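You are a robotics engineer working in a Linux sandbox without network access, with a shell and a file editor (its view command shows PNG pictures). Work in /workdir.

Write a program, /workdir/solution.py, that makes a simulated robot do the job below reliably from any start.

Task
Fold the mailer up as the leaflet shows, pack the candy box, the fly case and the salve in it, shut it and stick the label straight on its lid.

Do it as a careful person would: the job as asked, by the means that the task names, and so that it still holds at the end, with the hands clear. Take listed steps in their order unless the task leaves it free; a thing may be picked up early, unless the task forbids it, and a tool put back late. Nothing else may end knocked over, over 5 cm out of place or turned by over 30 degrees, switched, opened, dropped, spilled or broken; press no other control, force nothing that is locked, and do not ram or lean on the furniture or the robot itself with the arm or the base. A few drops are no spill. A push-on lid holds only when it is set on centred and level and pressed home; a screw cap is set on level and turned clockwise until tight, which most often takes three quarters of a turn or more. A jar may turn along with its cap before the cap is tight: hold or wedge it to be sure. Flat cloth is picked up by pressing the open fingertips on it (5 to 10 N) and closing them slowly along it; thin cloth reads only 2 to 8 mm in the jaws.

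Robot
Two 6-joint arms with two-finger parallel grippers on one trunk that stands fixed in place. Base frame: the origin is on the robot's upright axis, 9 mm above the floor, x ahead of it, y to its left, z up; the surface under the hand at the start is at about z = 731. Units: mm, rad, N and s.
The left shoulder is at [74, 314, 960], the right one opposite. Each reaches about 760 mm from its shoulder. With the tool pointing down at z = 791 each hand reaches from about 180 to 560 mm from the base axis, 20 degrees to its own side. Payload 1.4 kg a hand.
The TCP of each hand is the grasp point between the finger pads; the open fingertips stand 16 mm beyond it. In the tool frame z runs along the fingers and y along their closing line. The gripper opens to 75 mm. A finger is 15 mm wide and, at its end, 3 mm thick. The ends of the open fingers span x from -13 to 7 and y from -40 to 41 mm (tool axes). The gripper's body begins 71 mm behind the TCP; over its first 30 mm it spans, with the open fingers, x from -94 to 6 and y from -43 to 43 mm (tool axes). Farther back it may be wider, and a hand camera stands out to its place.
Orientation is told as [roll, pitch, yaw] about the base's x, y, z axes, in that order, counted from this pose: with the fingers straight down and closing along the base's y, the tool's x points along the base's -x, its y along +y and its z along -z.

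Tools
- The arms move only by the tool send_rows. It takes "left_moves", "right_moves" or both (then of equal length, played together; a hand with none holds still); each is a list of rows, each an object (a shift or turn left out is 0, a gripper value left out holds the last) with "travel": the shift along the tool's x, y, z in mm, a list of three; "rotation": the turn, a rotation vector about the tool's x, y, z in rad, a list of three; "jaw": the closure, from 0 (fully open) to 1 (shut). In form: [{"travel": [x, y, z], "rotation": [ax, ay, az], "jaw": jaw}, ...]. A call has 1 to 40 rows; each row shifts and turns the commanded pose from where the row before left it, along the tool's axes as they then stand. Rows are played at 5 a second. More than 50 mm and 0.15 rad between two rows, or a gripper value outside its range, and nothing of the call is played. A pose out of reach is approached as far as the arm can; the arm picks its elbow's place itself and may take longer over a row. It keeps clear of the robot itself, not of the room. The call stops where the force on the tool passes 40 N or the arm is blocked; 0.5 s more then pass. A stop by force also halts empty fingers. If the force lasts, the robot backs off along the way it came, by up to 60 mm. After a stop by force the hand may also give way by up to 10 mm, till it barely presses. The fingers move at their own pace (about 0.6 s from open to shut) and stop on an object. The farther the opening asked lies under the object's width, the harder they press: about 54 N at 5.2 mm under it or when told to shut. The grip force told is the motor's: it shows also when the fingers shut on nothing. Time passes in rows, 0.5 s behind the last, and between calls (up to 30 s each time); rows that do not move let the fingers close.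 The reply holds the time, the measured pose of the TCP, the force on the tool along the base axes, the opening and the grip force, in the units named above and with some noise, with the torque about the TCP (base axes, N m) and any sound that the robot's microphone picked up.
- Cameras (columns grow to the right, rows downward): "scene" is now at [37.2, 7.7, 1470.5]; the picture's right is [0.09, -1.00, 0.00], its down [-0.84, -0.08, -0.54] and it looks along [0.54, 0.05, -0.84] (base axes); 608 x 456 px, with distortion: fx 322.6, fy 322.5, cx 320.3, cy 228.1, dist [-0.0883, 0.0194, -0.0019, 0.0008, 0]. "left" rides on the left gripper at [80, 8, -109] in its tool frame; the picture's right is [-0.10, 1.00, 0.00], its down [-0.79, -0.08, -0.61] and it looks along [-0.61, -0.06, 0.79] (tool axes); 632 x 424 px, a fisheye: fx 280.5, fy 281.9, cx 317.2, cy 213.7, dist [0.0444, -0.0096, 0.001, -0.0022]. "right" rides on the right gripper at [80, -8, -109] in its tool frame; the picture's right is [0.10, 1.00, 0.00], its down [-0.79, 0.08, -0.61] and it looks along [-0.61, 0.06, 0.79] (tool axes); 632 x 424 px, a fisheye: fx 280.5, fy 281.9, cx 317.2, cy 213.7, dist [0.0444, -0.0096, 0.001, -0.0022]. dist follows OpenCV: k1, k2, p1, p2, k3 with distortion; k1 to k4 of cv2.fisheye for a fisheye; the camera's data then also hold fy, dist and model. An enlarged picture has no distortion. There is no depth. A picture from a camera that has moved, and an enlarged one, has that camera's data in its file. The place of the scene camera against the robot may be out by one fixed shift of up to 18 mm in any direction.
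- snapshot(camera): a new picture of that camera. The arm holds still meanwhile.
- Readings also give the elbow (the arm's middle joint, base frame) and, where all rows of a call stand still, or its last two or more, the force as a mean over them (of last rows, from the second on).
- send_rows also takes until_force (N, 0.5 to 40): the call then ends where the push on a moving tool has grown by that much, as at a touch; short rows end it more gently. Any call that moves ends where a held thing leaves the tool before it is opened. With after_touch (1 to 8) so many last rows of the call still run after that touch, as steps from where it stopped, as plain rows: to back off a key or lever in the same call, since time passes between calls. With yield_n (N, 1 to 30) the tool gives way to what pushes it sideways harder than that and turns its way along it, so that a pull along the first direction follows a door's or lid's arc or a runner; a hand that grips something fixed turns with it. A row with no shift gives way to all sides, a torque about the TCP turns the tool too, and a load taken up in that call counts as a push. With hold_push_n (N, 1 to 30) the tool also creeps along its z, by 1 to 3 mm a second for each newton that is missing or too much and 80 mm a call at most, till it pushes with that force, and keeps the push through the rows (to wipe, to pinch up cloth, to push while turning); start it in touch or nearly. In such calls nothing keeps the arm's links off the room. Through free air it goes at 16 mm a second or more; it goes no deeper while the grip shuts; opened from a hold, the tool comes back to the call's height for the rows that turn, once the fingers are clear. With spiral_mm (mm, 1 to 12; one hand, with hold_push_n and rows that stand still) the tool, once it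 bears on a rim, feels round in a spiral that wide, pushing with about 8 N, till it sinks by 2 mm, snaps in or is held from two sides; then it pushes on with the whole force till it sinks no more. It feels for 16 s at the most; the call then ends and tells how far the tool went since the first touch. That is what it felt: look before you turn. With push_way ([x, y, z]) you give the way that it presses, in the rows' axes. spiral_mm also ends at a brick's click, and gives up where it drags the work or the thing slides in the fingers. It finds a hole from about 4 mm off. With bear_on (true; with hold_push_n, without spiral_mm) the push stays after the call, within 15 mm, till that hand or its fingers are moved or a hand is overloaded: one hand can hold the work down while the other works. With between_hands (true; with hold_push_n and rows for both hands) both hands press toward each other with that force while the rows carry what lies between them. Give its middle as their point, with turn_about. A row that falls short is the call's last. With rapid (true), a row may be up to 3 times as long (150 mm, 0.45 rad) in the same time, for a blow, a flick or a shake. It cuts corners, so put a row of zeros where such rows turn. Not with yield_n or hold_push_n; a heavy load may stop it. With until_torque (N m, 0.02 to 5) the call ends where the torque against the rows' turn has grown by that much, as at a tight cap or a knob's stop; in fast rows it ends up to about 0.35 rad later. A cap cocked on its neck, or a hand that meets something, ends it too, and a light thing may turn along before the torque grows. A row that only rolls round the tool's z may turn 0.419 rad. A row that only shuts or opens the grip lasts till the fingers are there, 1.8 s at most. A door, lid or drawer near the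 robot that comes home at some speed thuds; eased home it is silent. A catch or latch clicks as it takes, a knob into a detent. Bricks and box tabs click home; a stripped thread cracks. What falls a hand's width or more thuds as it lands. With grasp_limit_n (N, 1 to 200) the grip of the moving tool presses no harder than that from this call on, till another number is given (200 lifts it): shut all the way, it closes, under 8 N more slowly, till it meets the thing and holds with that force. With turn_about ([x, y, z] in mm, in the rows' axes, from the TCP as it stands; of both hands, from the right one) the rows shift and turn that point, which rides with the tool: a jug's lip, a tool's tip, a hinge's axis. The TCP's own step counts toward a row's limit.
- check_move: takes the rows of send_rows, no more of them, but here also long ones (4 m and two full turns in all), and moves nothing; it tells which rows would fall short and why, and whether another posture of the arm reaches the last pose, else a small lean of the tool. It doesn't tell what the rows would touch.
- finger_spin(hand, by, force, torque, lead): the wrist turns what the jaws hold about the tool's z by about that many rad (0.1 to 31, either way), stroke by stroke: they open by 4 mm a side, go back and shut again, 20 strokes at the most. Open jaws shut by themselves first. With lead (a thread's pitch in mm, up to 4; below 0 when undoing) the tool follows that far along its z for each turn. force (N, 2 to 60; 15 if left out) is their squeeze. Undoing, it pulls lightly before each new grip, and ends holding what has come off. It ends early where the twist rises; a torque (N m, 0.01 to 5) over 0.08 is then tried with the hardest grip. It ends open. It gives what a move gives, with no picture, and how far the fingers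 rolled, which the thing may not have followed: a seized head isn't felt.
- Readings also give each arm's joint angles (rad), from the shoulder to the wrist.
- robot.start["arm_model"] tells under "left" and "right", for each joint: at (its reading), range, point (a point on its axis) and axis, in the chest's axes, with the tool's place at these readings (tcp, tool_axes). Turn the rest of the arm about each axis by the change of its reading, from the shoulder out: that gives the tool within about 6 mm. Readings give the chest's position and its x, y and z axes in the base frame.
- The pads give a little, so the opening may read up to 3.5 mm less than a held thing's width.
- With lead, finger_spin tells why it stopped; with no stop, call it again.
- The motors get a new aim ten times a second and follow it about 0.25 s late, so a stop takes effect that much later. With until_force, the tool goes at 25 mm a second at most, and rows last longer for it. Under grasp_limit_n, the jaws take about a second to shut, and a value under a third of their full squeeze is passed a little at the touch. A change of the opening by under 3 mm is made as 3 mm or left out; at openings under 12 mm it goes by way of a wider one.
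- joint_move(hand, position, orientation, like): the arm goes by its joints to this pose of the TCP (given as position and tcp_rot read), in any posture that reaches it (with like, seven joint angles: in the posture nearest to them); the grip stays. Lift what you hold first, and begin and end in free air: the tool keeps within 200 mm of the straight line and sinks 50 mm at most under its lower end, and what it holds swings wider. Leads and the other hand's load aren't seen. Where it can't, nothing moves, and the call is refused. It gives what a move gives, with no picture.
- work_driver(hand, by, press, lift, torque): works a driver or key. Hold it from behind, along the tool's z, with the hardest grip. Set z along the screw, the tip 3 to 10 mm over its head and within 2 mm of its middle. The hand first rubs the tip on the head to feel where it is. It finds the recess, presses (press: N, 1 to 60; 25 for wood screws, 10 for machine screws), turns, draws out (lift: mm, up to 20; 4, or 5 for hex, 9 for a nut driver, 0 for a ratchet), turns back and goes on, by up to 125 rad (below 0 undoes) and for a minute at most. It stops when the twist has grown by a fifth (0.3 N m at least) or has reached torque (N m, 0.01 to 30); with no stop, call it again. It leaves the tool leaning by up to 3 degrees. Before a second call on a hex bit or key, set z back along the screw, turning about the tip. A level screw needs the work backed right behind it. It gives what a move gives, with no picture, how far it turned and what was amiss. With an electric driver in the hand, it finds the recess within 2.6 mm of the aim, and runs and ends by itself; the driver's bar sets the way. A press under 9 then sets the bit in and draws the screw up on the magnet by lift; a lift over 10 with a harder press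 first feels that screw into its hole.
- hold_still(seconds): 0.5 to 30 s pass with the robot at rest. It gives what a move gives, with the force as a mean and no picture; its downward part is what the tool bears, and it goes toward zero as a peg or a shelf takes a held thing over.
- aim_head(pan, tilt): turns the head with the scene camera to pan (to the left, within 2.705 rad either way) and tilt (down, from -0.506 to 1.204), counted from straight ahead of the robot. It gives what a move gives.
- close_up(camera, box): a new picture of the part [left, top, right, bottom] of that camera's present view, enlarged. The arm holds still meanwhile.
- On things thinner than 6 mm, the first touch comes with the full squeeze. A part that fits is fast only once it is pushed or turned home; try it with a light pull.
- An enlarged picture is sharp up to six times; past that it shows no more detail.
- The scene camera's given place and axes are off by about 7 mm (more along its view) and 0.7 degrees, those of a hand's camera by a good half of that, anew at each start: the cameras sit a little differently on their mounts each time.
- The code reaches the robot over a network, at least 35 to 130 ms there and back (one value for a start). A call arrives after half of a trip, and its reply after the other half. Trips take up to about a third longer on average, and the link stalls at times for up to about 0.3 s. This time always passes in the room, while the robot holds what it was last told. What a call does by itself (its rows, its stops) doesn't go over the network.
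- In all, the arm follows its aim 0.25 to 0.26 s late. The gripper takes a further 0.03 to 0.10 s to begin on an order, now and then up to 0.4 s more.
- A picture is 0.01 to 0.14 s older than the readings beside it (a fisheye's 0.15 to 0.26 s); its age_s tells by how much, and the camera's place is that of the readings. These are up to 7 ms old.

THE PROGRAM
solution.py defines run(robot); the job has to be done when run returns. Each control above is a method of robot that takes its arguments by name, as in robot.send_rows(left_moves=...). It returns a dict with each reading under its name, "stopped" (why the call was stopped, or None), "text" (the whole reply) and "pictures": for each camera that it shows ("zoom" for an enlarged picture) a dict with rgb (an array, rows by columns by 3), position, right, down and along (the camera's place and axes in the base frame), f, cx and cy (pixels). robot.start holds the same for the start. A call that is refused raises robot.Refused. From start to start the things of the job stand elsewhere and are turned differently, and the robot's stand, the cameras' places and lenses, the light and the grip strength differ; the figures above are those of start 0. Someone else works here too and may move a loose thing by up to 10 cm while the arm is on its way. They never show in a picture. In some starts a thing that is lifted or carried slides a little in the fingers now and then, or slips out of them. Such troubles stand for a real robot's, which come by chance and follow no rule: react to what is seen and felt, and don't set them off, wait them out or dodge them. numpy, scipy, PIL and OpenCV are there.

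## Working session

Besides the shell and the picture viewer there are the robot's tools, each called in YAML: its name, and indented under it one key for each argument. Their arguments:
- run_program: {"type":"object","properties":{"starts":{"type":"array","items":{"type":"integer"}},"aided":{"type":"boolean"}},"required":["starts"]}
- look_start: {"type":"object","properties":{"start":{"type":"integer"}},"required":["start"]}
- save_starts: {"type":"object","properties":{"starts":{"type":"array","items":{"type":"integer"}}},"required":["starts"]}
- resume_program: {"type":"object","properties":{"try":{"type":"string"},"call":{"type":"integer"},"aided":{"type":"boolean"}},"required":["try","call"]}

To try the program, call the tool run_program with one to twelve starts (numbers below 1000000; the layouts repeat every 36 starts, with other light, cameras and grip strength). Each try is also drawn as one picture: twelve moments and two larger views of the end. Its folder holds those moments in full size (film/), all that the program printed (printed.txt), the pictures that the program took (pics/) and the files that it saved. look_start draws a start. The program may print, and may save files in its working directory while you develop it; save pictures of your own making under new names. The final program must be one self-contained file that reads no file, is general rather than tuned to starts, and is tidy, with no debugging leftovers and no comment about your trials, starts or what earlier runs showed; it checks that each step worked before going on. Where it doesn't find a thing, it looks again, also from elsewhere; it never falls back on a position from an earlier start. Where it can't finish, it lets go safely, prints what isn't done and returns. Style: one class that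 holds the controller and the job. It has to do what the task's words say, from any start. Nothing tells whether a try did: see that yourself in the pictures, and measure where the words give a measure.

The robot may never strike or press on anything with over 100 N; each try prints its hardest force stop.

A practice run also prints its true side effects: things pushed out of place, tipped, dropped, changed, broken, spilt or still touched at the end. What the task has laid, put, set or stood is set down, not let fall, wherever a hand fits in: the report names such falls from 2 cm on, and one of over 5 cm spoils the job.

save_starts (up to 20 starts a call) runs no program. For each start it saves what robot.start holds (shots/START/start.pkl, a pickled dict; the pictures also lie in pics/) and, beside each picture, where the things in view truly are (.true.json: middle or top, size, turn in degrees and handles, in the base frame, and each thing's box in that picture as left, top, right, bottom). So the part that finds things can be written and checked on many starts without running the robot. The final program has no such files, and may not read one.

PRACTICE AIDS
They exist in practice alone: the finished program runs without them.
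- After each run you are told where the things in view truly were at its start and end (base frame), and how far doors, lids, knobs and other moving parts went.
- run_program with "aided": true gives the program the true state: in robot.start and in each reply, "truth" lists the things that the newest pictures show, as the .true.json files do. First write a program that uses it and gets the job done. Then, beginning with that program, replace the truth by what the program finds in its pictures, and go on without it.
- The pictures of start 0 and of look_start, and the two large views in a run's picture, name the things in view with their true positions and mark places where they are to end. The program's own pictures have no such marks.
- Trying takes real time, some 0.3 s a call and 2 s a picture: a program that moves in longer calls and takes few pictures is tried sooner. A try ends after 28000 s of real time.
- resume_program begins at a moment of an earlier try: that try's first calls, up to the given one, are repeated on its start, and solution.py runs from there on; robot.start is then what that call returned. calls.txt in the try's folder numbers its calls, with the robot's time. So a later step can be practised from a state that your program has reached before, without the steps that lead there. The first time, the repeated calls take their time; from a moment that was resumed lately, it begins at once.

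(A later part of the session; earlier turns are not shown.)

run_program:
  starts: [29,14,23,17,5,12,18,20,1,7,26,33]
  aided: true

```text
start 29: the program ran to its end; ended at 1150 s after 666 calls; force stops 0; side effects: none; picture: runs/082_start29/film.png
truly, at the start (base frame, mm): mailer middle [408.0, -18.0, 734.0], turned -73.0 degrees; candy box middle [336.0, 391.0, 741.0], turned 1.0 degrees; mailer inside top [412.0, -16.0, 735.0], turned -73.0 degrees; fly case middle [482.0, 298.0, 741.0], turned -116.0 degrees; salve middle [434.0, 437.0, 741.0], turned -89.0 degrees; label middle [574.0, -238.0, 807.0], turned -118.0 degrees; mailer left inner wall middle [354.0, 161.0, 734.0], turned to -0.0 degrees (shut 90.0, open 0.0); mailer left wall top middle [363.0, 131.0, 734.0], turned to -0.0 degrees (shut 90.0, open 0.0); mailer left outer wall middle [372.0, 100.0, 734.0], turned to -0.0 degrees (shut 90.0, open 0.0); mailer left front ear middle [300.0, 67.0, 734.0], turned to -0.0 degrees (shut 90.0, open 0.0); mailer left back ear middle [451.0, 113.0, 734.0], turned to 0.0 degrees (shut 90.0, open 0.0); mailer left lid wing middle [531.0, 128.0, 734.0], turned to 0.0 degrees (shut 90.0, open 0.0); mailer right front ear middle [365.0, -148.0, 734.0], turned to -0.0 degrees (shut 90.0, open 0.0); mailer right inner wall middle [462.0, -196.0, 734.0], turned to -0.0 degrees (shut 90.0, open 0.0); mailer right wall top middle [453.0, -166.0, 734.0], turned to -0.0 degrees (shut 90.0, open 0.0); mailer front wall middle [331.0, -41.0, 734.0], turned to 0.0 degrees (shut 90.0, open 0.0)
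truly, at the end (base frame, mm): mailer middle [420.0, 74.0, 734.0], turned -98.0 degrees; candy box middle [425.0, 43.0, 744.0], turned -97.0 degrees; fly case middle [423.0, 74.0, 761.0], turned -96.0 degrees; label middle [422.0, 50.0, 791.0], turned -97.0 degrees; mailer left wall top middle [432.0, 163.0, 792.0], turned to 85.2 degrees (shut 90.0, open 0.0); mailer left front ear middle [402.0, 167.0, 761.0], turned to 89.4 degrees (shut 90.0, open 0.0); mailer left outer wall middle [432.0, 166.0, 763.0], turned to 89.5 degrees (shut 90.0, open 0.0); mailer left inner wall middle [431.0, 159.0, 764.0], turned to 94.1 degrees (shut 90.0, open 0.0); mailer left lid wing middle [431.0, 154.0, 768.0], turned to 93.4 degrees (shut 90.0, open 0.0); mailer front wall middle [368.0, 80.0, 762.0], turned to 89.3 degrees (shut 90.0, open 0.0); mailer tuck flap middle [371.0, 80.0, 761.0], turned to 88.0 degrees (shut 90.0, open 0.0); mailer lid middle [420.0, 74.0, 789.0], turned to 91.5 degrees (shut 90.0, open 0.0)
truly, parts that move: mailer left inner wall turns from 90 (shut) to 0 (open) degrees: -0 at the start, -4.4 to 131.7 on the way, 94.1 at the end; mailer left wall top turns from 90 (shut) to 0 (open) degrees: -0 at the start, -0 to 92 on the way, 85.2 at the end; mailer left outer wall turns from 90 (shut) to 0 (open) degrees: -0 at the start, -0 to 90.5 on the way, 89.5 at the end; mailer left front ear turns from 90 (shut) to 0 (open) degrees: -0 at the start, -27.9 to 156.7 on the way, 89.4 at the end; mailer left back ear turns from 90 (shut) to 0 (open) degrees: 0 at the start, -19.3 to 149.4 on the way, 89.5 at the end; mailer left lid wing turns from 90 (shut) to 0 (open) degrees: 0 at the start, -0.7 to 159.4 on the way, 93.4 at the end; mailer right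 front ear turns from 90 (shut) to 0 (open) degrees: -0 at the start, -27.9 to 159.8 on the way, 89.4 at the end; mailer right inner wall turns from 90 (shut) to 0 (open) degrees: -0 at the start, -0 to 136 on the way, 94.2 at the end

start 14: the program ran to its end; ended at 1225 s after 690 calls; force stops 0; side effects: none; picture: runs/082_start14/film.png
truly, at the start (base frame, mm): mailer middle [369.0, -6.0, 744.0], turned -67.0 degrees; candy box middle [472.0, 299.0, 751.0], turned 94.0 degrees; mailer inside top [373.0, -4.0, 746.0], turned -67.0 degrees; fly case middle [440.0, 457.0, 751.0], turned 1.0 degrees; salve middle [303.0, 353.0, 751.0], turned 158.0 degrees; label middle [549.0, -284.0, 818.0], turned -101.0 degrees; mailer front wall middle [295.0, -37.0, 744.0], turned to 0.0 degrees (shut 90.0, open 0.0); mailer left front ear middle [253.0, 67.0, 744.0], turned to -0.0 degrees (shut 90.0, open 0.0); mailer left inner wall middle [297.0, 166.0, 744.0], turned to -0.0 degrees (shut 90.0, open 0.0); mailer right front ear middle [340.0, -140.0, 744.0], turned to -0.0 degrees (shut 90.0, open 0.0); mailer left outer wall middle [322.0, 107.0, 744.0], turned to -0.0 degrees (shut 90.0, open 0.0); mailer left wall top middle [309.0, 137.0, 744.0], turned to -0.0 degrees (shut 90.0, open 0.0); mailer right outer wall middle [417.0, -119.0, 744.0], turned to -0.0 degrees (shut 90.0, open 0.0); mailer back wall middle [443.0, 25.0, 744.0], turned to -0.0 degrees (shut 90.0, open 0.0); mailer left back ear middle [398.0, 128.0, 744.0], turned to 0.0 degrees (shut 90.0, open 0.0); mailer right wall top middle [429.0, -149.0, 744.0], turned to -0.0 degrees (shut 90.0, open 0.0)
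truly, at the end (base frame, mm): mailer middle [468.0, 96.0, 744.0], turned -95.0 degrees; candy box middle [472.0, 299.0, 751.0], turned 94.0 degrees; mailer inside top [472.0, 95.0, 746.0], turned -95.0 degrees; fly case middle [440.0, 457.0, 751.0], turned 1.0 degrees; salve middle [303.0, 353.0, 751.0], turned 158.0 degrees; label middle [549.0, -284.0, 818.0], turned -101.0 degrees; mailer left front ear middle [446.0, 188.0, 772.0], turned to 89.4 degrees (shut 90.0, open 0.0); mailer left wall top middle [475.0, 186.0, 803.0], turned to 87.1 degrees (shut 90.0, open 0.0); mailer left outer wall middle [475.0, 189.0, 774.0], turned to 89.5 degrees (shut 90.0, open 0.0); mailer left lid wing middle [531.0, 194.0, 852.0], turned to -0.5 degrees (shut 90.0, open 0.0); mailer left inner wall middle [474.0, 182.0, 774.0], turned to 92.2 degrees (shut 90.0, open 0.0); mailer left back ear middle [504.0, 183.0, 772.0], turned to 89.4 degrees (shut 90.0, open 0.0); mailer front wall middle [416.0, 100.0, 773.0], turned to 89.9 degrees (shut 90.0, open 0.0); mailer tuck flap middle [526.0, 91.0, 927.0], turned to 0.8 degrees (shut 90.0, open 0.0); mailer leaflet middle [629.0, 468.0, 875.0], turned -82.0 degrees
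truly, parts that move: mailer front wall turns from 90 (shut) to 0 (open) degrees: 0 at the start, 0 to 148.2 on the way, 89.9 at the end; mailer left front ear turns from 90 (shut) to 0 (open) degrees: -0 at the start, -33.3 to 157.8 on the way, 89.4 at the end; mailer left inner wall turns from 90 (shut) to 0 (open) degrees: -0 at the start, -3.3 to 134.2 on the way, 92.2 at the end; mailer right front ear turns from 90 (shut) to 0 (open) degrees: -0 at the start, -33.3 to 164.9 on the way, 119.5 at the end; mailer left outer wall turns from 90 (shut) to 0 (open) degrees: -0 at the start, -0 to 90.5 on the way, 89.5 at the end; mailer left wall top turns from 90 (shut) to 0 (open) degrees: -0 at the start, -0 to 92.1 on the way, 87.1 at the end; mailer right outer wall turns from 90 (shut) to 0 (open) degrees: -0 at the start, -0 to 90.5 on the way, 58.8 at the end; mailer back wall turns from 90 (shut) to 0 (open) degrees: -0 at the start, -0.1 to 150 on the way, 88.6 at the end

start 23: the program ran to its end; ended at 1226 s after 700 calls; force stops 0; side effects: none; picture: runs/082_start23/film.png
truly, at the start (base frame, mm): mailer middle [459.0, -22.0, 748.0], turned -72.0 degrees; candy box middle [525.0, 254.0, 755.0], turned 19.0 degrees; mailer inside top [463.0, -21.0, 750.0], turned -72.0 degrees; fly case middle [348.0, 304.0, 755.0], turned 93.0 degrees; salve middle [494.0, 386.0, 755.0], turned 110.0 degrees; label middle [599.0, -354.0, 822.0], turned -39.0 degrees; mailer front wall middle [383.0, -47.0, 748.0], turned to 0.0 degrees (shut 90.0, open 0.0); mailer left front ear middle [349.0, 60.0, 748.0], turned to -0.0 degrees (shut 90.0, open 0.0); mailer right front ear middle [419.0, -154.0, 748.0], turned to -0.0 degrees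 (shut 90.0, open 0.0); mailer left outer wall middle [421.0, 94.0, 748.0], turned to -0.0 degrees (shut 90.0, open 0.0); mailer right outer wall middle [497.0, -139.0, 748.0], turned to -0.0 degrees (shut 90.0, open 0.0); mailer left wall top middle [411.0, 125.0, 748.0], turned to -0.0 degrees (shut 90.0, open 0.0); mailer right wall top middle [507.0, -169.0, 748.0], turned to -0.0 degrees (shut 90.0, open 0.0); mailer left inner wall middle [401.0, 155.0, 748.0], turned to -0.0 degrees (shut 90.0, open 0.0); mailer back wall middle [536.0, 3.0, 748.0], turned to -0.0 degrees (shut 90.0, open 0.0); mailer right inner wall middle [517.0, -199.0, 748.0], turned to -0.0 degrees (shut 90.0, open 0.0)
truly, at the end (base frame, mm): mailer middle [506.0, 86.0, 748.0], turned -96.0 degrees; candy box middle [519.0, 279.0, 755.0], turned 19.0 degrees; mailer inside top [510.0, 86.0, 750.0], turned -96.0 degrees; fly case middle [348.0, 304.0, 755.0], turned 93.0 degrees; salve middle [494.0, 386.0, 755.0], turned 110.0 degrees; label middle [599.0, -354.0, 822.0], turned -39.0 degrees; mailer left front ear middle [485.0, 178.0, 776.0], turned to 89.4 degrees (shut 90.0, open 0.0); mailer left wall top middle [514.0, 176.0, 806.0], turned to 86.8 degrees (shut 90.0, open 0.0); mailer left outer wall middle [515.0, 179.0, 777.0], turned to 89.5 degrees (shut 90.0, open 0.0); mailer left inner wall middle [514.0, 172.0, 778.0], turned to 92.5 degrees (shut 90.0, open 0.0); mailer left lid wing middle [569.0, 183.0, 856.0], turned to 0.1 degrees (shut 90.0, open 0.0); mailer front wall middle [454.0, 91.0, 777.0], turned to 90.0 degrees (shut 90.0, open 0.0); mailer left back ear middle [543.0, 173.0, 776.0], turned to 89.4 degrees (shut 90.0, open 0.0); mailer leaflet middle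 [665.0, 448.0, 879.0], turned -76.0 degrees
truly, parts that move: mailer front wall turns from 90 (shut) to 0 (open) degrees: 0 at the start, 0 to 143.6 on the way, 90 at the end; mailer left front ear turns from 90 (shut) to 0 (open) degrees: -0 at the start, -20.3 to 153.4 on the way, 89.4 at the end; mailer right front ear turns from 90 (shut) to 0 (open) degrees: -0 at the start, -20.3 to 163.6 on the way, 104.9 at the end; mailer left outer wall turns from 90 (shut) to 0 (open) degrees: -0 at the start, -0 to 90.6 on the way, 89.5 at the end; mailer right outer wall turns from 90 (shut) to 0 (open) degrees: -0 at the start, -0 to 90.5 on the way, 55.5 at the end; mailer left wall top turns from 90 (shut) to 0 (open) degrees: -0 at the start, -0 to 90.5 on the way, 86.8 at the end; mailer right wall top turns from 90 (shut) to 0 (open) degrees: -0 at the start, -0 to 93.5 on the way, 44.8 at the end; mailer left inner wall turns from 90 (shut) to 0 (open) degrees: -0 at the start, -4.5 to 128.2 on the way, 92.5 at the end

start 17: the program ran to its end; ended at 1013 s after 577 calls; force stops 0; side effects: none; picture: runs/082_start17/film.png
truly, at the start (base frame, mm): mailer middle [477.0, -100.0, 741.0], turned -93.0 degrees; candy box middle [456.0, 235.0, 748.0], turned -80.0 degrees; mailer inside top [481.0, -100.0, 743.0], turned -93.0 degrees; fly case middle [526.0, 382.0, 748.0], turned -32.0 degrees; salve middle [362.0, 114.0, 748.0], turned 2.0 degrees; label middle [469.0, -368.0, 815.0], turned -125.0 degrees; mailer front wall middle [397.0, -96.0, 741.0], turned to 0.0 degrees (shut 90.0, open 0.0); mailer right front ear middle [392.0, -208.0, 741.0], turned to -0.0 degrees (shut 90.0, open 0.0); mailer left front ear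 middle [404.0, 16.0, 741.0], turned to -0.0 degrees (shut 90.0, open 0.0); mailer right outer wall middle [471.0, -222.0, 741.0], turned to -0.0 degrees (shut 90.0, open 0.0); mailer right wall top middle [469.0, -254.0, 741.0], turned to -0.0 degrees (shut 90.0, open 0.0); mailer left inner wall middle [486.0, 86.0, 741.0], turned to -0.0 degrees (shut 90.0, open 0.0); mailer right inner wall middle [467.0, -286.0, 741.0], turned to -0.0 degrees (shut 90.0, open 0.0); mailer left wall top middle [485.0, 55.0, 741.0], turned to -0.0 degrees (shut 90.0, open 0.0); mailer left outer wall middle [483.0, 23.0, 741.0], turned to -0.0 degrees (shut 90.0, open 0.0); mailer back wall middle [557.0, -104.0, 741.0], turned to -0.0 degrees (shut 90.0, open 0.0)
truly, at the end (base frame, mm): mailer middle [436.0, 45.0, 741.0], turned -87.0 degrees; candy box middle [467.0, 298.0, 748.0], turned -80.0 degrees; mailer inside top [440.0, 46.0, 743.0], turned -87.0 degrees; fly case middle [526.0, 382.0, 748.0], turned -32.0 degrees; salve middle [376.0, 295.0, 748.0], turned 2.0 degrees; label middle [469.0, -368.0, 815.0], turned -125.0 degrees; label feeder middle [506.0, -394.0, 777.0], turned -125.0 degrees; mailer left wall top middle [432.0, 135.0, 800.0], turned to 86.4 degrees (shut 90.0, open 0.0); mailer left front ear middle [403.0, 134.0, 769.0], turned to 89.4 degrees (shut 90.0, open 0.0); mailer left lid wing middle [485.0, 151.0, 850.0], turned to -0.6 degrees (shut 90.0, open 0.0); mailer left outer wall middle [431.0, 139.0, 771.0], turned to 89.5 degrees (shut 90.0, open 0.0); mailer left inner wall middle [432.0, 132.0, 772.0], turned to 92.9 degrees (shut 90.0, open 0.0)
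truly, parts that move: mailer front wall turns from 90 (shut) to 0 (open) degrees: 0 at the start, 0 to 150.3 on the way, 89.7 at the end; mailer right front ear turns from 90 (shut) to 0 (open) degrees: -0 at the start, -41.7 to 163.5 on the way, 89.4 at the end; mailer left front ear turns from 90 (shut) to 0 (open) degrees: -0 at the start, -41.7 to 155.4 on the way, 89.4 at the end; mailer right outer wall turns from 90 (shut) to 0 (open) degrees: -0 at the start, -0 to 90.5 on the way, 89.5 at the end; mailer right wall top turns from 90 (shut) to 0 (open) degrees: -0 at the start, -0 to 93.1 on the way, 88.4 at the end; mailer left inner wall turns from 90 (shut) to 0 (open) degrees: -0 at the start, -2.4 to 136 on the way, 92.9 at the end; mailer right inner wall turns from 90 (shut) to 0 (open) degrees: -0 at the start, -0 to 133.4 on the way, 90.9 at the end; mailer left wall top turns from 90 (shut) to 0 (open) degrees: -0 at the start, -0 to 92.2 on the way, 86.4 at the end

start 5: the program ran to its end; ended at 306 s after 176 calls; force stops 0; side effects: none; picture: runs/082_start5/film.png
truly, at the start (base frame, mm): mailer middle [421.0, 7.0, 744.0], turned 82.0 degrees; candy box middle [473.0, 353.0, 751.0], turned 178.0 degrees; mailer inside top [417.0, 8.0, 745.0], turned 82.0 degrees; fly case middle [376.0, 476.0, 751.0], turned 159.0 degrees; salve middle [400.0, 273.0, 751.0], turned -21.0 degrees; label middle [475.0, -306.0, 818.0], turned -59.0 degrees; mailer right back ear middle [357.0, 129.0, 744.0], turned to 0.0 degrees (shut 90.0, open 0.0); mailer right lid wing middle [276.0, 131.0, 744.0], turned to 0.0 degrees (shut 90.0, open 0.0); mailer right inner wall middle [446.0, 192.0, 744.0], turned to -0.0 degrees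 (shut 90.0, open 0.0); mailer right wall top middle [442.0, 161.0, 744.0], turned to -0.0 degrees (shut 90.0, open 0.0); mailer right outer wall middle [437.0, 129.0, 744.0], turned to -0.0 degrees (shut 90.0, open 0.0); mailer lid middle [263.0, 29.0, 744.0], turned to -0.0 degrees (shut 90.0, open 0.0); mailer back wall middle [341.0, 18.0, 744.0], turned to -0.0 degrees (shut 90.0, open 0.0); label feeder middle [514.0, -282.0, 780.0], turned -59.0 degrees; mailer right front ear middle [514.0, 108.0, 744.0], turned to -0.0 degrees (shut 90.0, open 0.0); mailer tuck flap middle [188.0, 39.0, 744.0], turned to -0.0 degrees (shut 90.0, open 0.0)
truly, at the end (base frame, mm): mailer middle [481.0, -8.0, 744.0], turned -61.0 degrees; candy box middle [473.0, 353.0, 751.0], turned 178.0 degrees; mailer inside top [485.0, -6.0, 746.0], turned -61.0 degrees; fly case middle [376.0, 476.0, 751.0], turned 159.0 degrees; salve middle [371.0, 326.0, 751.0], turned -32.0 degrees; label middle [475.0, -306.0, 818.0], turned -59.0 degrees; label feeder middle [514.0, -282.0, 780.0], turned -59.0 degrees; mailer left inner wall middle [392.0, 155.0, 744.0], turned to -0.0 degrees (shut 90.0, open 0.0); mailer left wall top middle [407.0, 128.0, 744.0], turned to 0.0 degrees (shut 90.0, open 0.0); mailer right front ear middle [466.0, -145.0, 744.0], turned to 0.1 degrees (shut 90.0, open 0.0); mailer left outer wall middle [422.0, 99.0, 744.0], turned to 0.0 degrees (shut 90.0, open 0.0)
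truly, parts that move: mailer right back ear turns from 90 (shut) to 0 (open) degrees: 0 at the start, 0 to 0.2 on the way, 0.2 at the end; mailer right lid wing turns from 90 (shut) to 0 (open) degrees: 0 at the start, 0 to 0.1 on the way, 0.1 at the end; mailer right inner wall turns from 90 (shut) to 0 (open) degrees: -0 at the start, -0 to 0.1 on the way, 0 at the end; mailer right wall top turns from 90 (shut) to 0 (open) degrees: -0 at the start, -0 to 0.1 on the way, 0 at the end; mailer right outer wall turns from 90 (shut) to 0 (open) degrees: -0 at the start, -0 to 0.1 on the way, 0 at the end; mailer lid turns from 90 (shut) to 0 (open) degrees: -0 at the start, -0 to 0.1 on the way, 0 at the end; mailer back wall turns from 90 (shut) to 0 (open) degrees: -0 at the start, -0 to -0 on the way, -0 at the end; mailer right front ear turns from 90 (shut) to 0 (open) degrees: -0 at the start, -0 to 0.1 on the way, 0.1 at the end

start 12: the program ran to its end; ended at 8 s after 9 calls; force stops 0; side effects: none; picture: runs/082_start12/film.png
truly, at the start (base frame, mm): mailer middle [359.0, -144.0, 743.0], turned 32.0 degrees; candy box middle [579.0, 344.0, 750.0], turned 101.0 degrees; mailer inside top [356.0, -140.0, 745.0], turned 32.0 degrees; fly case middle [452.0, 378.0, 750.0], turned 75.0 degrees; salve middle [391.0, 224.0, 750.0], turned 124.0 degrees; label middle [237.0, -380.0, 817.0], turned -90.0 degrees; mailer back wall middle [316.0, -75.0, 743.0], turned to -0.0 degrees (shut 90.0, open 0.0); mailer left back ear middle [221.0, -137.0, 743.0], turned to 0.0 degrees (shut 90.0, open 0.0); mailer left outer wall middle [255.0, -209.0, 743.0], turned to -0.0 degrees (shut 90.0, open 0.0); mailer front wall middle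 [401.0, -211.0, 743.0], turned to 0.0 degrees (shut 90.0, open 0.0); mailer left wall top middle [228.0, -226.0, 743.0], turned to -0.0 degrees (shut 90.0, open 0.0); mailer lid middle [274.0, -9.0, 743.0], turned to -0.0 degrees (shut 90.0, open 0.0); mailer left front ear middle [306.0, -270.0, 743.0], turned to -0.0 degrees (shut 90.0, open 0.0); mailer left lid wing middle [186.0, -63.0, 743.0], turned to 0.0 degrees (shut 90.0, open 0.0); mailer right back ear middle [412.0, -17.0, 743.0], turned to 0.0 degrees (shut 90.0, open 0.0); mailer right outer wall middle [462.0, -78.0, 743.0], turned to -0.0 degrees (shut 90.0, open 0.0)
truly, at the end (base frame, mm): mailer middle [359.0, -144.0, 743.0], turned 32.0 degrees; candy box middle [579.0, 344.0, 750.0], turned 101.0 degrees; mailer inside top [356.0, -140.0, 745.0], turned 32.0 degrees; fly case middle [452.0, 378.0, 750.0], turned 75.0 degrees; salve middle [391.0, 224.0, 750.0], turned 124.0 degrees; label middle [237.0, -380.0, 817.0], turned -90.0 degrees; label feeder middle [282.0, -380.0, 779.0], turned -90.0 degrees; mailer left inner wall middle [201.0, -243.0, 743.0], turned to -0.0 degrees (shut 90.0, open 0.0); mailer left front ear middle [306.0, -270.0, 743.0], turned to -0.0 degrees (shut 90.0, open 0.0); mailer left wall top middle [228.0, -226.0, 743.0], turned to -0.0 degrees (shut 90.0, open 0.0); mailer tuck flap middle [234.0, 55.0, 743.0], turned to -0.0 degrees (shut 90.0, open 0.0); mailer left outer wall middle [255.0, -209.0, 743.0], turned to -0.0 degrees (shut 90.0, open 0.0); mailer left back ear middle [221.0, -137.0, 743.0], turned to 0.0 degrees (shut 90.0, open 0.0); mailer right lid wing middle [361.0, 47.0, 743.0], turned to 0.0 degrees (shut 90.0, open 0.0); mailer front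 wall middle [401.0, -211.0, 743.0], turned to 0.0 degrees (shut 90.0, open 0.0); mailer lid middle [274.0, -9.0, 743.0], turned to -0.0 degrees (shut 90.0, open 0.0)
truly, parts that move: mailer back wall turns from 90 (shut) to 0 (open) degrees: -0 at the start, -0 to -0 on the way, -0 at the end; mailer left back ear turns from 90 (shut) to 0 (open) degrees: 0 at the start, 0 to 0 on the way, 0 at the end; mailer left outer wall turns from 90 (shut) to 0 (open) degrees: -0 at the start, -0 to -0 on the way, -0 at the end; mailer front wall turns from 90 (shut) to 0 (open) degrees: 0 at the start, 0 to 0 on the way, 0 at the end; mailer left wall top turns from 90 (shut) to 0 (open) degrees: -0 at the start, -0 to -0 on the way, -0 at the end; mailer lid turns from 90 (shut) to 0 (open) degrees: -0 at the start, -0 to -0 on the way, -0 at the end; mailer left front ear turns from 90 (shut) to 0 (open) degrees: -0 at the start, -0 to -0 on the way, -0 at the end; mailer left lid wing turns from 90 (shut) to 0 (open) degrees: 0 at the start, 0 to 0 on the way, 0 at the end

start 18: the program ran to its end; ended at 1404 s after 752 calls; force stops 0; side effects: none; picture: runs/082_start18/film.png
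truly, at the start (base frame, mm): mailer middle [539.0, -32.0, 739.0], turned 137.0 degrees; candy box middle [462.0, 242.0, 746.0], turned 107.0 degrees; mailer inside top [536.0, -35.0, 741.0], turned 137.0 degrees; fly case middle [342.0, 308.0, 746.0], turned 84.0 degrees; salve middle [438.0, 392.0, 746.0], turned -99.0 degrees; label middle [260.0, -344.0, 813.0], turned -90.0 degrees; label feeder middle [305.0, -344.0, 775.0], turned -90.0 degrees; mailer right inner wall middle [403.0, 95.0, 739.0], turned to -0.0 degrees (shut 90.0, open 0.0); mailer right wall top middle [426.0, 74.0, 739.0], turned to -0.0 degrees (shut 90.0, open 0.0); mailer right outer wall middle [450.0, 52.0, 739.0], turned to -0.0 degrees (shut 90.0, open 0.0); mailer right back ear middle [403.0, -13.0, 739.0], turned to 0.0 degrees (shut 90.0, open 0.0); mailer tuck flap middle [378.0, -203.0, 739.0], turned to -0.0 degrees (shut 90.0, open 0.0); mailer right front ear middle [512.0, 102.0, 739.0], turned to -0.0 degrees (shut 90.0, open 0.0); mailer right lid wing middle [355.0, -78.0, 739.0], turned to 0.0 degrees (shut 90.0, open 0.0); mailer left lid wing middle [505.0, -219.0, 739.0], turned to 0.0 degrees (shut 90.0, open 0.0); mailer lid middle [430.0, -149.0, 739.0], turned to -0.0 degrees (shut 90.0, open 0.0)
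truly, at the end (base frame, mm): mailer middle [420.0, 37.0, 739.0], turned -95.0 degrees; fly case middle [342.0, 308.0, 746.0], turned 84.0 degrees; label middle [425.0, 19.0, 797.0], turned -101.0 degrees; label feeder middle [305.0, -339.0, 775.0], turned -93.0 degrees; mailer left wall top middle [429.0, 127.0, 798.0], turned to 85.3 degrees (shut 90.0, open 0.0); mailer left front ear middle [399.0, 129.0, 767.0], turned to 89.4 degrees (shut 90.0, open 0.0); mailer left outer wall middle [429.0, 130.0, 768.0], turned to 89.5 degrees (shut 90.0, open 0.0); mailer left inner wall middle [428.0, 123.0, 770.0], turned to 93.9 degrees (shut 90.0, open 0.0); mailer left lid wing middle [429.0, 117.0, 774.0], turned to 94.2 degrees (shut 90.0, open 0.0); mailer front wall middle [368.0, 42.0, 768.0], turned to 89.3 degrees (shut 90.0, open 0.0); mailer right wall top middle [411.0, -53.0, 797.0], turned to 87.5 degrees (shut 90.0, open 0.0); mailer tuck flap middle [371.0, 41.0, 767.0], turned to 88.0 degrees (shut 90.0, open 0.0)
truly, parts that move: mailer right inner wall turns from 90 (shut) to 0 (open) degrees: -0 at the start, -0 to 136.1 on the way, 91.8 at the end; mailer right wall top turns from 90 (shut) to 0 (open) degrees: -0 at the start, -0 to 92.5 on the way, 87.5 at the end; mailer right outer wall turns from 90 (shut) to 0 (open) degrees: -0 at the start, -0 to 90.5 on the way, 89.5 at the end; mailer right back ear turns from 90 (shut) to 0 (open) degrees: 0 at the start, -36.9 to 169 on the way, 89.5 at the end; mailer tuck flap turns from 90 (shut) to 0 (open) degrees: -0 at the start, -0.1 to 110.5 on the way, 88 at the end; mailer right front ear turns from 90 (shut) to 0 (open) degrees: -0 at the start, -56.2 to 158.4 on the way, 89.4 at the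 end; mailer right lid wing turns from 90 (shut) to 0 (open) degrees: 0 at the start, -16.2 to 166.1 on the way, 97.6 at the end; mailer left lid wing turns from 90 (shut) to 0 (open) degrees: 0 at the start, -3.7 to 160.2 on the way, 94.2 at the end

start 20: the program ran to its end; ended at 260 s after 152 calls; force stops 0; side effects: gift mailer front is still touched; picture: runs/082_start20/film.png
truly, at the start (base frame, mm): mailer middle [445.0, 122.0, 733.0], turned 171.0 degrees; candy box middle [382.0, 320.0, 740.0], turned 157.0 degrees; mailer inside top [444.0, 118.0, 734.0], turned 171.0 degrees; fly case middle [289.0, 389.0, 740.0], turned -84.0 degrees; salve middle [212.0, 439.0, 740.0], turned -88.0 degrees; label middle [371.0, -239.0, 806.0], turned -77.0 degrees; label feeder middle [416.0, -229.0, 769.0], turned -77.0 degrees; mailer right front ear middle [345.0, 217.0, 733.0], turned to -0.0 degrees (shut 90.0, open 0.0); mailer leaflet middle [544.0, 514.0, 864.0], turned -83.0 degrees; mailer front wall middle [457.0, 202.0, 733.0], turned to 0.0 degrees (shut 90.0, open 0.0); mailer right outer wall middle [323.0, 141.0, 733.0], turned to -0.0 degrees (shut 90.0, open 0.0); mailer right wall top middle [291.0, 146.0, 733.0], turned to -0.0 degrees (shut 90.0, open 0.0); mailer right inner wall middle [260.0, 150.0, 733.0], turned to -0.0 degrees (shut 90.0, open 0.0); mailer tuck flap middle [409.0, -110.0, 733.0], turned to -0.0 degrees (shut 90.0, open 0.0); mailer left front ear middle [568.0, 183.0, 733.0], turned to -0.0 degrees (shut 90.0, open 0.0); mailer right back ear middle [322.0, 61.0, 733.0], turned to 0.0 degrees (shut 90.0, open 0.0)
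truly, at the end (base frame, mm): mailer middle [402.0, 54.0, 736.0], turned -85.0 degrees; candy box middle [391.0, 411.0, 740.0], turned 157.0 degrees; mailer inside top [406.0, 54.0, 738.0], turned -85.0 degrees; fly case middle [289.0, 389.0, 740.0], turned -84.0 degrees; salve middle [212.0, 439.0, 740.0], turned -88.0 degrees; label middle [371.0, -239.0, 806.0], turned -77.0 degrees; mailer front wall middle [323.0, 48.0, 733.0], turned to 4.2 degrees (shut 90.0, open 0.0); mailer left front ear middle [315.0, 160.0, 733.0], turned to 0.1 degrees (shut 90.0, open 0.0); mailer left inner wall middle [387.0, 218.0, 766.0], turned to 67.8 degrees (shut 90.0, open 0.0); mailer left wall top middle [390.0, 208.0, 738.0], turned to 7.7 degrees (shut 90.0, open 0.0); mailer left outer wall middle [393.0, 176.0, 737.0], turned to 0.9 degrees (shut 90.0, open 0.0); mailer right front ear middle [333.0, -64.0, 733.0], turned to 0.1 degrees (shut 90.0, open 0.0); mailer right outer wall middle [412.0, -68.0, 737.0], turned to 0.9 degrees (shut 90.0, open 0.0); mailer back wall middle [483.0, 60.0, 741.0], turned to -1.7 degrees (shut 90.0, open 0.0); mailer right wall top middle [415.0, -100.0, 737.0], turned to 0.0 degrees (shut 90.0, open 0.0); mailer left back ear middle [472.0, 172.0, 741.0], turned to 0.0 degrees (shut 90.0, open 0.0)
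truly, parts that move: mailer right front ear turns from 90 (shut) to 0 (open) degrees: -0 at the start, -0 to 0.1 on the way, 0.1 at the end; mailer front wall turns from 90 (shut) to 0 (open) degrees: 0 at the start, 0 to 37.5 on the way, 4.2 at the end; mailer right outer wall turns from 90 (shut) to 0 (open) degrees: -0 at the start, -0 to 3.3 on the way, 0.9 at the end; mailer right wall top turns from 90 (shut) to 0 (open) degrees: -0 at the start, -0 to -0 on the way, 0 at the end; mailer right inner wall turns from 90 (shut) to 0 (open) degrees: -0 at the start, -0 to -0 on the way, 0 at the end; mailer tuck flap turns from 90 (shut) to 0 (open) degrees: -0 at the start, -0 to -0 on the way, 0 at the end; mailer left front ear turns from 90 (shut) to 0 (open) degrees: -0 at the start, -0 to 0.1 on the way, 0.1 at the end; mailer right back ear turns from 90 (shut) to 0 (open) degrees: 0 at the start, 0 to 0.1 on the way, 0 at the end

start 1: the program ran to its end; ended at 131 s after 88 calls; force stops 0; side effects: gift mailer front is still touched; picture: runs/082_start1/film.png
truly, at the start (base frame, mm): mailer middle [334.0, -14.0, 750.0], turned -82.0 degrees; candy box middle [303.0, 291.0, 757.0], turned 119.0 degrees; mailer inside top [338.0, -13.0, 752.0], turned -82.0 degrees; fly case middle [405.0, 400.0, 757.0], turned 48.0 degrees; salve middle [405.0, 266.0, 757.0], turned -130.0 degrees; label middle [383.0, -327.0, 824.0], turned -67.0 degrees; mailer front wall middle [255.0, -25.0, 750.0], turned to 0.0 degrees (shut 90.0, open 0.0); mailer left inner wall middle [307.0, 170.0, 750.0], turned to -0.0 degrees (shut 90.0, open 0.0); mailer right front ear middle [272.0, -137.0, 750.0], turned to -0.0 degrees (shut 90.0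, open 0.0); mailer left wall top middle [312.0, 139.0, 750.0], turned to -0.0 degrees (shut 90.0, open 0.0); mailer right outer wall middle [352.0, -135.0, 750.0], turned to -0.0 degrees (shut 90.0, open 0.0); mailer left outer wall middle [317.0, 107.0, 750.0], turned to -0.0 degrees (shut 90.0, open 0.0); mailer right wall top middle [356.0, -167.0, 750.0], turned to -0.0 degrees (shut 90.0, open 0.0); mailer left front ear middle [240.0, 86.0, 750.0], turned to -0.0 degrees (shut 90.0, open 0.0); mailer left back ear middle [396.0, 109.0, 750.0], turned to 0.0 degrees (shut 90.0, open 0.0); mailer back wall middle [414.0, -2.0, 750.0], turned to -0.0 degrees (shut 90.0, open 0.0)
truly, at the end (base frame, mm): mailer middle [413.0, -20.0, 754.0], turned -84.0 degrees; candy box middle [303.0, 291.0, 757.0], turned 119.0 degrees; mailer inside top [417.0, -19.0, 756.0], turned -84.0 degrees; salve middle [405.0, 266.0, 757.0], turned -130.0 degrees; label middle [383.0, -327.0, 824.0], turned -67.0 degrees; mailer front wall middle [333.0, -28.0, 750.0], turned to 4.3 degrees (shut 90.0, open 0.0); mailer left inner wall middle [395.0, 144.0, 784.0], turned to 66.0 degrees (shut 90.0, open 0.0); mailer left front ear middle [323.0, 84.0, 750.0], turned to 0.0 degrees (shut 90.0, open 0.0); mailer left wall top middle [398.0, 134.0, 756.0], turned to 8.7 degrees (shut 90.0, open 0.0); mailer left outer wall middle [401.0, 102.0, 755.0], turned to 0.9 degrees (shut 90.0, open 0.0); mailer right front ear middle [346.0, -140.0, 750.0], turned to 0.0 degrees (shut 90.0, open 0.0); mailer right outer wall middle [425.0, -142.0, 755.0], turned to 0.9 degrees (shut 90.0, open 0.0); mailer left back ear middle [480.0, 100.0, 759.0], turned to 0.0 degrees (shut 90.0, open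 0.0); mailer back wall middle [493.0, -12.0, 759.0], turned to -2.0 degrees (shut 90.0, open 0.0); mailer right wall top middle [428.0, -174.0, 755.0], turned to 0.0 degrees (shut 90.0, open 0.0); mailer right back ear middle [503.0, -124.0, 759.0], turned to 0.0 degrees (shut 90.0, open 0.0)
truly, parts that move: mailer front wall turns from 90 (shut) to 0 (open) degrees: 0 at the start, 0 to 41.1 on the way, 4.3 at the end; mailer left inner wall turns from 90 (shut) to 0 (open) degrees: -0 at the start, -0 to 118.2 on the way, 66 at the end; mailer right front ear turns from 90 (shut) to 0 (open) degrees: -0 at the start, -0 to -0 on the way, 0 at the end; mailer left wall top turns from 90 (shut) to 0 (open) degrees: -0 at the start, -0 to 20.4 on the way, 8.7 at the end; mailer right outer wall turns from 90 (shut) to 0 (open) degrees: -0 at the start, -0 to 4.9 on the way, 0.9 at the end; mailer left outer wall turns from 90 (shut) to 0 (open) degrees: -0 at the start, -0 to 4.2 on the way, 0.9 at the end; mailer right wall top turns from 90 (shut) to 0 (open) degrees: -0 at the start, -0 to -0 on the way, 0 at the end; mailer left front ear turns from 90 (shut) to 0 (open) degrees: -0 at the start, -0 to -0 on the way, 0 at the end

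start 7: the program ran to its end; ended at 163 s after 102 calls; force stops 0; side effects: none; picture: runs/082_start7/film.png
truly, at the start (base frame, mm): mailer middle [339.0, 132.0, 744.0], turned -94.0 degrees; candy box middle [433.0, 466.0, 751.0], turned -62.0 degrees; mailer inside top [343.0, 132.0, 746.0], turned -94.0 degrees; fly case middle [376.0, 590.0, 751.0], turned -144.0 degrees; salve middle [272.0, 436.0, 751.0], turned 0.0 degrees; label middle [607.0, -137.0, 818.0], turned -65.0 degrees; mailer right front ear middle [253.0, 25.0, 744.0], turned to -0.0 degrees (shut 90.0, open 0.0); mailer right outer wall middle [331.0, 10.0, 744.0], turned to -0.0 degrees (shut 90.0, open 0.0); mailer front wall middle [259.0, 137.0, 744.0], turned to 0.0 degrees (shut 90.0, open 0.0); mailer right wall top middle [329.0, -22.0, 744.0], turned to -0.0 degrees (shut 90.0, open 0.0); mailer right inner wall middle [327.0, -54.0, 744.0], turned to 0.0 degrees (shut 90.0, open 0.0); mailer left inner wall middle [351.0, 318.0, 744.0], turned to -0.0 degrees (shut 90.0, open 0.0); mailer right back ear middle [411.0, 15.0, 744.0], turned to 0.0 degrees (shut 90.0, open 0.0); mailer left wall top middle [349.0, 287.0, 744.0], turned to -0.0 degrees (shut 90.0, open 0.0); mailer back wall middle [419.0, 127.0, 744.0], turned to -0.0 degrees (shut 90.0, open 0.0); mailer left front ear middle [267.0, 249.0, 744.0], turned to -0.0 degrees (shut 90.0, open 0.0)
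truly, at the end (base frame, mm): mailer middle [420.0, 166.0, 745.0], turned -87.0 degrees; candy box middle [433.0, 466.0, 751.0], turned -62.0 degrees; mailer inside top [424.0, 166.0, 746.0], turned -87.0 degrees; fly case middle [376.0, 590.0, 751.0], turned -144.0 degrees; salve middle [272.0, 436.0, 751.0], turned 0.0 degrees; label middle [607.0, -137.0, 818.0], turned -65.0 degrees; mailer left front ear middle [335.0, 274.0, 750.0], turned to 0.0 degrees (shut 90.0, open 0.0); mailer left inner wall middle [410.0, 331.0, 773.0], turned to 70.9 degrees (shut 90.0, open 0.0); mailer left wall top middle [411.0, 321.0, 746.0], turned to 4.4 degrees (shut 90.0, open 0.0); mailer left outer wall middle [413.0, 288.0, 745.0], turned to 0.7 degrees (shut 90.0, open 0.0); mailer front wall middle [340.0, 162.0, 750.0], turned to 12.5 degrees (shut 90.0, open 0.0); mailer left back ear middle [492.0, 283.0, 745.0], turned to 0.0 degrees (shut 90.0, open 0.0); mailer leaflet middle [576.0, 588.0, 875.0], turned -76.0 degrees; mailer back wall middle [500.0, 171.0, 745.0], turned to -0.5 degrees (shut 90.0, open 0.0)
truly, parts that move: mailer right front ear turns from 90 (shut) to 0 (open) degrees: -0 at the start, -0.1 to -0 on the way, 0 at the end; mailer right outer wall turns from 90 (shut) to 0 (open) degrees: -0 at the start, -0 to 3.9 on the way, 0.7 at the end; mailer front wall turns from 90 (shut) to 0 (open) degrees: 0 at the start, 0 to 48.1 on the way, 12.5 at the end; mailer right wall top turns from 90 (shut) to 0 (open) degrees: -0 at the start, -0 to -0 on the way, 0 at the end; mailer right inner wall turns from 90 (shut) to 0 (open) degrees: 0 at the start, 0 to 0 on the way, 0 at the end; mailer left inner wall turns from 90 (shut) to 0 (open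) degrees: -0 at the start, -0 to 126.7 on the way, 70.9 at the end; mailer right back ear turns from 90 (shut) to 0 (open) degrees: 0 at the start, 0 to 0 on the way, 0 at the end; mailer left wall top turns from 90 (shut) to 0 (open) degrees: -0 at the start, -0 to 16 on the way, 4.4 at the end

start 26: the program ran to its end; ended at 233 s after 147 calls; force stops 0; side effects: none; picture: runs/082_start26/film.png
truly, at the start (base frame, mm): mailer middle [377.0, 163.0, 733.0], turned -93.0 degrees; candy box middle [338.0, 628.0, 740.0], turned 91.0 degrees; mailer inside top [381.0, 163.0, 734.0], turned -93.0 degrees; fly case middle [291.0, 487.0, 740.0], turned -102.0 degrees; salve middle [197.0, 473.0, 740.0], turned -144.0 degrees; label middle [434.0, -160.0, 807.0], turned -63.0 degrees; mailer left inner wall middle [387.0, 349.0, 733.0], turned to -0.0 degrees (shut 90.0, open 0.0); mailer left wall top middle [385.0, 318.0, 733.0], turned to -0.0 degrees (shut 90.0, open 0.0); mailer left outer wall middle [384.0, 285.0, 733.0], turned to -0.0 degrees (shut 90.0, open 0.0); mailer left front ear middle [304.0, 279.0, 733.0], turned to -0.0 degrees (shut 90.0, open 0.0); mailer left back ear middle [462.0, 271.0, 733.0], turned to 0.0 degrees (shut 90.0, open 0.0); label feeder middle [475.0, -139.0, 769.0], turned -63.0 degrees; mailer front wall middle [297.0, 167.0, 733.0], turned to 0.0 degrees (shut 90.0, open 0.0); mailer left lid wing middle [542.0, 257.0, 733.0], turned to 0.0 degrees (shut 90.0, open 0.0); mailer back wall middle [457.0, 158.0, 733.0], turned to -0.0 degrees (shut 90.0, open 0.0); mailer leaflet middle [534.0, 611.0, 864.0], turned -81.0 degrees
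truly, at the end (base frame, mm): mailer middle [401.0, 124.0, 733.0], turned -95.0 degrees; candy box middle [338.0, 628.0, 740.0], turned 91.0 degrees; mailer inside top [405.0, 123.0, 735.0], turned -95.0 degrees; fly case middle [291.0, 487.0, 740.0], turned -102.0 degrees; salve middle [197.0, 473.0, 740.0], turned -144.0 degrees; label middle [434.0, -160.0, 807.0], turned -63.0 degrees; mailer left front ear middle [333.0, 243.0, 739.0], turned to 0.1 degrees (shut 90.0, open 0.0); mailer left inner wall middle [416.0, 289.0, 762.0], turned to 65.1 degrees (shut 90.0, open 0.0); mailer left wall top middle [415.0, 278.0, 735.0], turned to 8.9 degrees (shut 90.0, open 0.0); mailer left outer wall middle [412.0, 246.0, 734.0], turned to 0.6 degrees (shut 90.0, open 0.0); mailer front wall middle [321.0, 131.0, 739.0], turned to 13.9 degrees (shut 90.0, open 0.0); mailer leaflet middle [534.0, 611.0, 864.0], turned -81.0 degrees; mailer left back ear middle [490.0, 228.0, 734.0], turned to 0.0 degrees (shut 90.0, open 0.0); label feeder middle [475.0, -140.0, 769.0], turned -63.0 degrees
truly, parts that move: mailer left inner wall turns from 90 (shut) to 0 (open) degrees: -0 at the start, -0 to 117.1 on the way, 65.1 at the end; mailer left wall top turns from 90 (shut) to 0 (open) degrees: -0 at the start, -0 to 21 on the way, 8.9 at the end; mailer left outer wall turns from 90 (shut) to 0 (open) degrees: -0 at the start, -0 to 5.4 on the way, 0.6 at the end; mailer left front ear turns from 90 (shut) to 0 (open) degrees: -0 at the start, -1.3 to 0.4 on the way, 0.1 at the end; mailer left back ear turns from 90 (shut) to 0 (open) degrees: 0 at the start, 0 to 0 on the way, 0 at the end; mailer front wall turns from 90 (shut) to 0 (open) degrees: 0 at the start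, 0 to 56.8 on the way, 13.9 at the end; mailer left lid wing turns from 90 (shut) to 0 (open) degrees: 0 at the start, 0 to 0 on the way, 0 at the end; mailer back wall turns from 90 (shut) to 0 (open) degrees: -0 at the start, -2.2 to -0 on the way, -2.2 at the end

start 33: the program ran to its end; ended at 940 s after 540 calls; force stops 1, the hardest at 40 N; side effects: none; picture: runs/082_start33/film.png
truly, at the start (base frame, mm): mailer middle [339.0, 0.0, 734.0], turned -66.0 degrees; candy box middle [213.0, 401.0, 741.0], turned 134.0 degrees; mailer inside top [343.0, 2.0, 735.0], turned -66.0 degrees; fly case middle [383.0, 340.0, 741.0], turned 84.0 degrees; salve middle [301.0, 304.0, 741.0], turned 8.0 degrees; label middle [551.0, -189.0, 807.0], turned -112.0 degrees; mailer front wall middle [266.0, -32.0, 734.0], turned to 0.0 degrees (shut 90.0, open 0.0); mailer left front ear middle [221.0, 71.0, 734.0], turned to -0.0 degrees (shut 90.0, open 0.0); mailer right front ear middle [312.0, -134.0, 734.0], turned to -0.0 degrees (shut 90.0, open 0.0); mailer left outer wall middle [289.0, 112.0, 734.0], turned to -0.0 degrees (shut 90.0, open 0.0); mailer right outer wall middle [389.0, -112.0, 734.0], turned to -0.0 degrees (shut 90.0, open 0.0); mailer back wall middle [413.0, 33.0, 734.0], turned to -0.0 degrees (shut 90.0, open 0.0); mailer left inner wall middle [263.0, 171.0, 734.0], turned to -0.0 degrees (shut 90.0, open 0.0); mailer left wall top middle [276.0, 142.0, 734.0], turned to -0.0 degrees (shut 90.0, open 0.0); mailer right wall top middle [402.0, -141.0, 734.0], turned to -0.0 degrees (shut 90.0, open 0.0); mailer left back ear middle [366.0, 135.0, 734.0], turned to 0.0 degrees (shut 90.0, open 0.0)
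truly, at the end (base frame, mm): mailer middle [427.0, 95.0, 734.0], turned -108.0 degrees; candy box middle [213.0, 401.0, 741.0], turned 134.0 degrees; mailer inside top [431.0, 94.0, 735.0], turned -108.0 degrees; fly case middle [383.0, 340.0, 741.0], turned 84.0 degrees; salve middle [301.0, 304.0, 741.0], turned 8.0 degrees; label middle [551.0, -189.0, 807.0], turned -112.0 degrees; mailer leaflet middle [530.0, 465.0, 865.0], turned -76.0 degrees; mailer left wall top middle [455.0, 180.0, 792.0], turned to 84.3 degrees (shut 90.0, open 0.0); mailer left lid wing middle [511.0, 176.0, 842.0], turned to -0.6 degrees (shut 90.0, open 0.0); mailer left outer wall middle [456.0, 184.0, 763.0], turned to 89.5 degrees (shut 90.0, open 0.0); mailer left inner wall middle [454.0, 177.0, 764.0], turned to 94.9 degrees (shut 90.0, open 0.0); mailer front wall middle [378.0, 111.0, 762.0], turned to 89.4 degrees (shut 90.0, open 0.0); mailer tuck flap middle [481.0, 77.0, 917.0], turned to 1.0 degrees (shut 90.0, open 0.0)
truly, parts that move: mailer front wall turns from 90 (shut) to 0 (open) degrees: 0 at the start, 0 to 146.9 on the way, 89.4 at the end; mailer left front ear turns from 90 (shut) to 0 (open) degrees: -0 at the start, -27.9 to 152.9 on the way, 89.4 at the end; mailer right front ear turns from 90 (shut) to 0 (open) degrees: -0 at the start, -27.9 to 162.8 on the way, 89.4 at the end; mailer left outer wall turns from 90 (shut) to 0 (open) degrees: -0 at the start, -0 to 90.5 on the way, 89.5 at the end; mailer right outer wall turns from 90 (shut) to 0 (open) degrees: -0 at the start, -0 to 90.5 on the way, 89.5 at the end; mailer back wall turns from 90 (shut) to 0 (open) degrees: -0 at the start, -2.2 to 149.1 on the way, 89.3 at the end; mailer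 left inner wall turns from 90 (shut) to 0 (open) degrees: -0 at the start, -4.9 to 134.8 on the way, 94.9 at the end; mailer left wall top turns from 90 (shut) to 0 (open) degrees: -0 at the start, -0 to 92.6 on the way, 84.3 at the end
```

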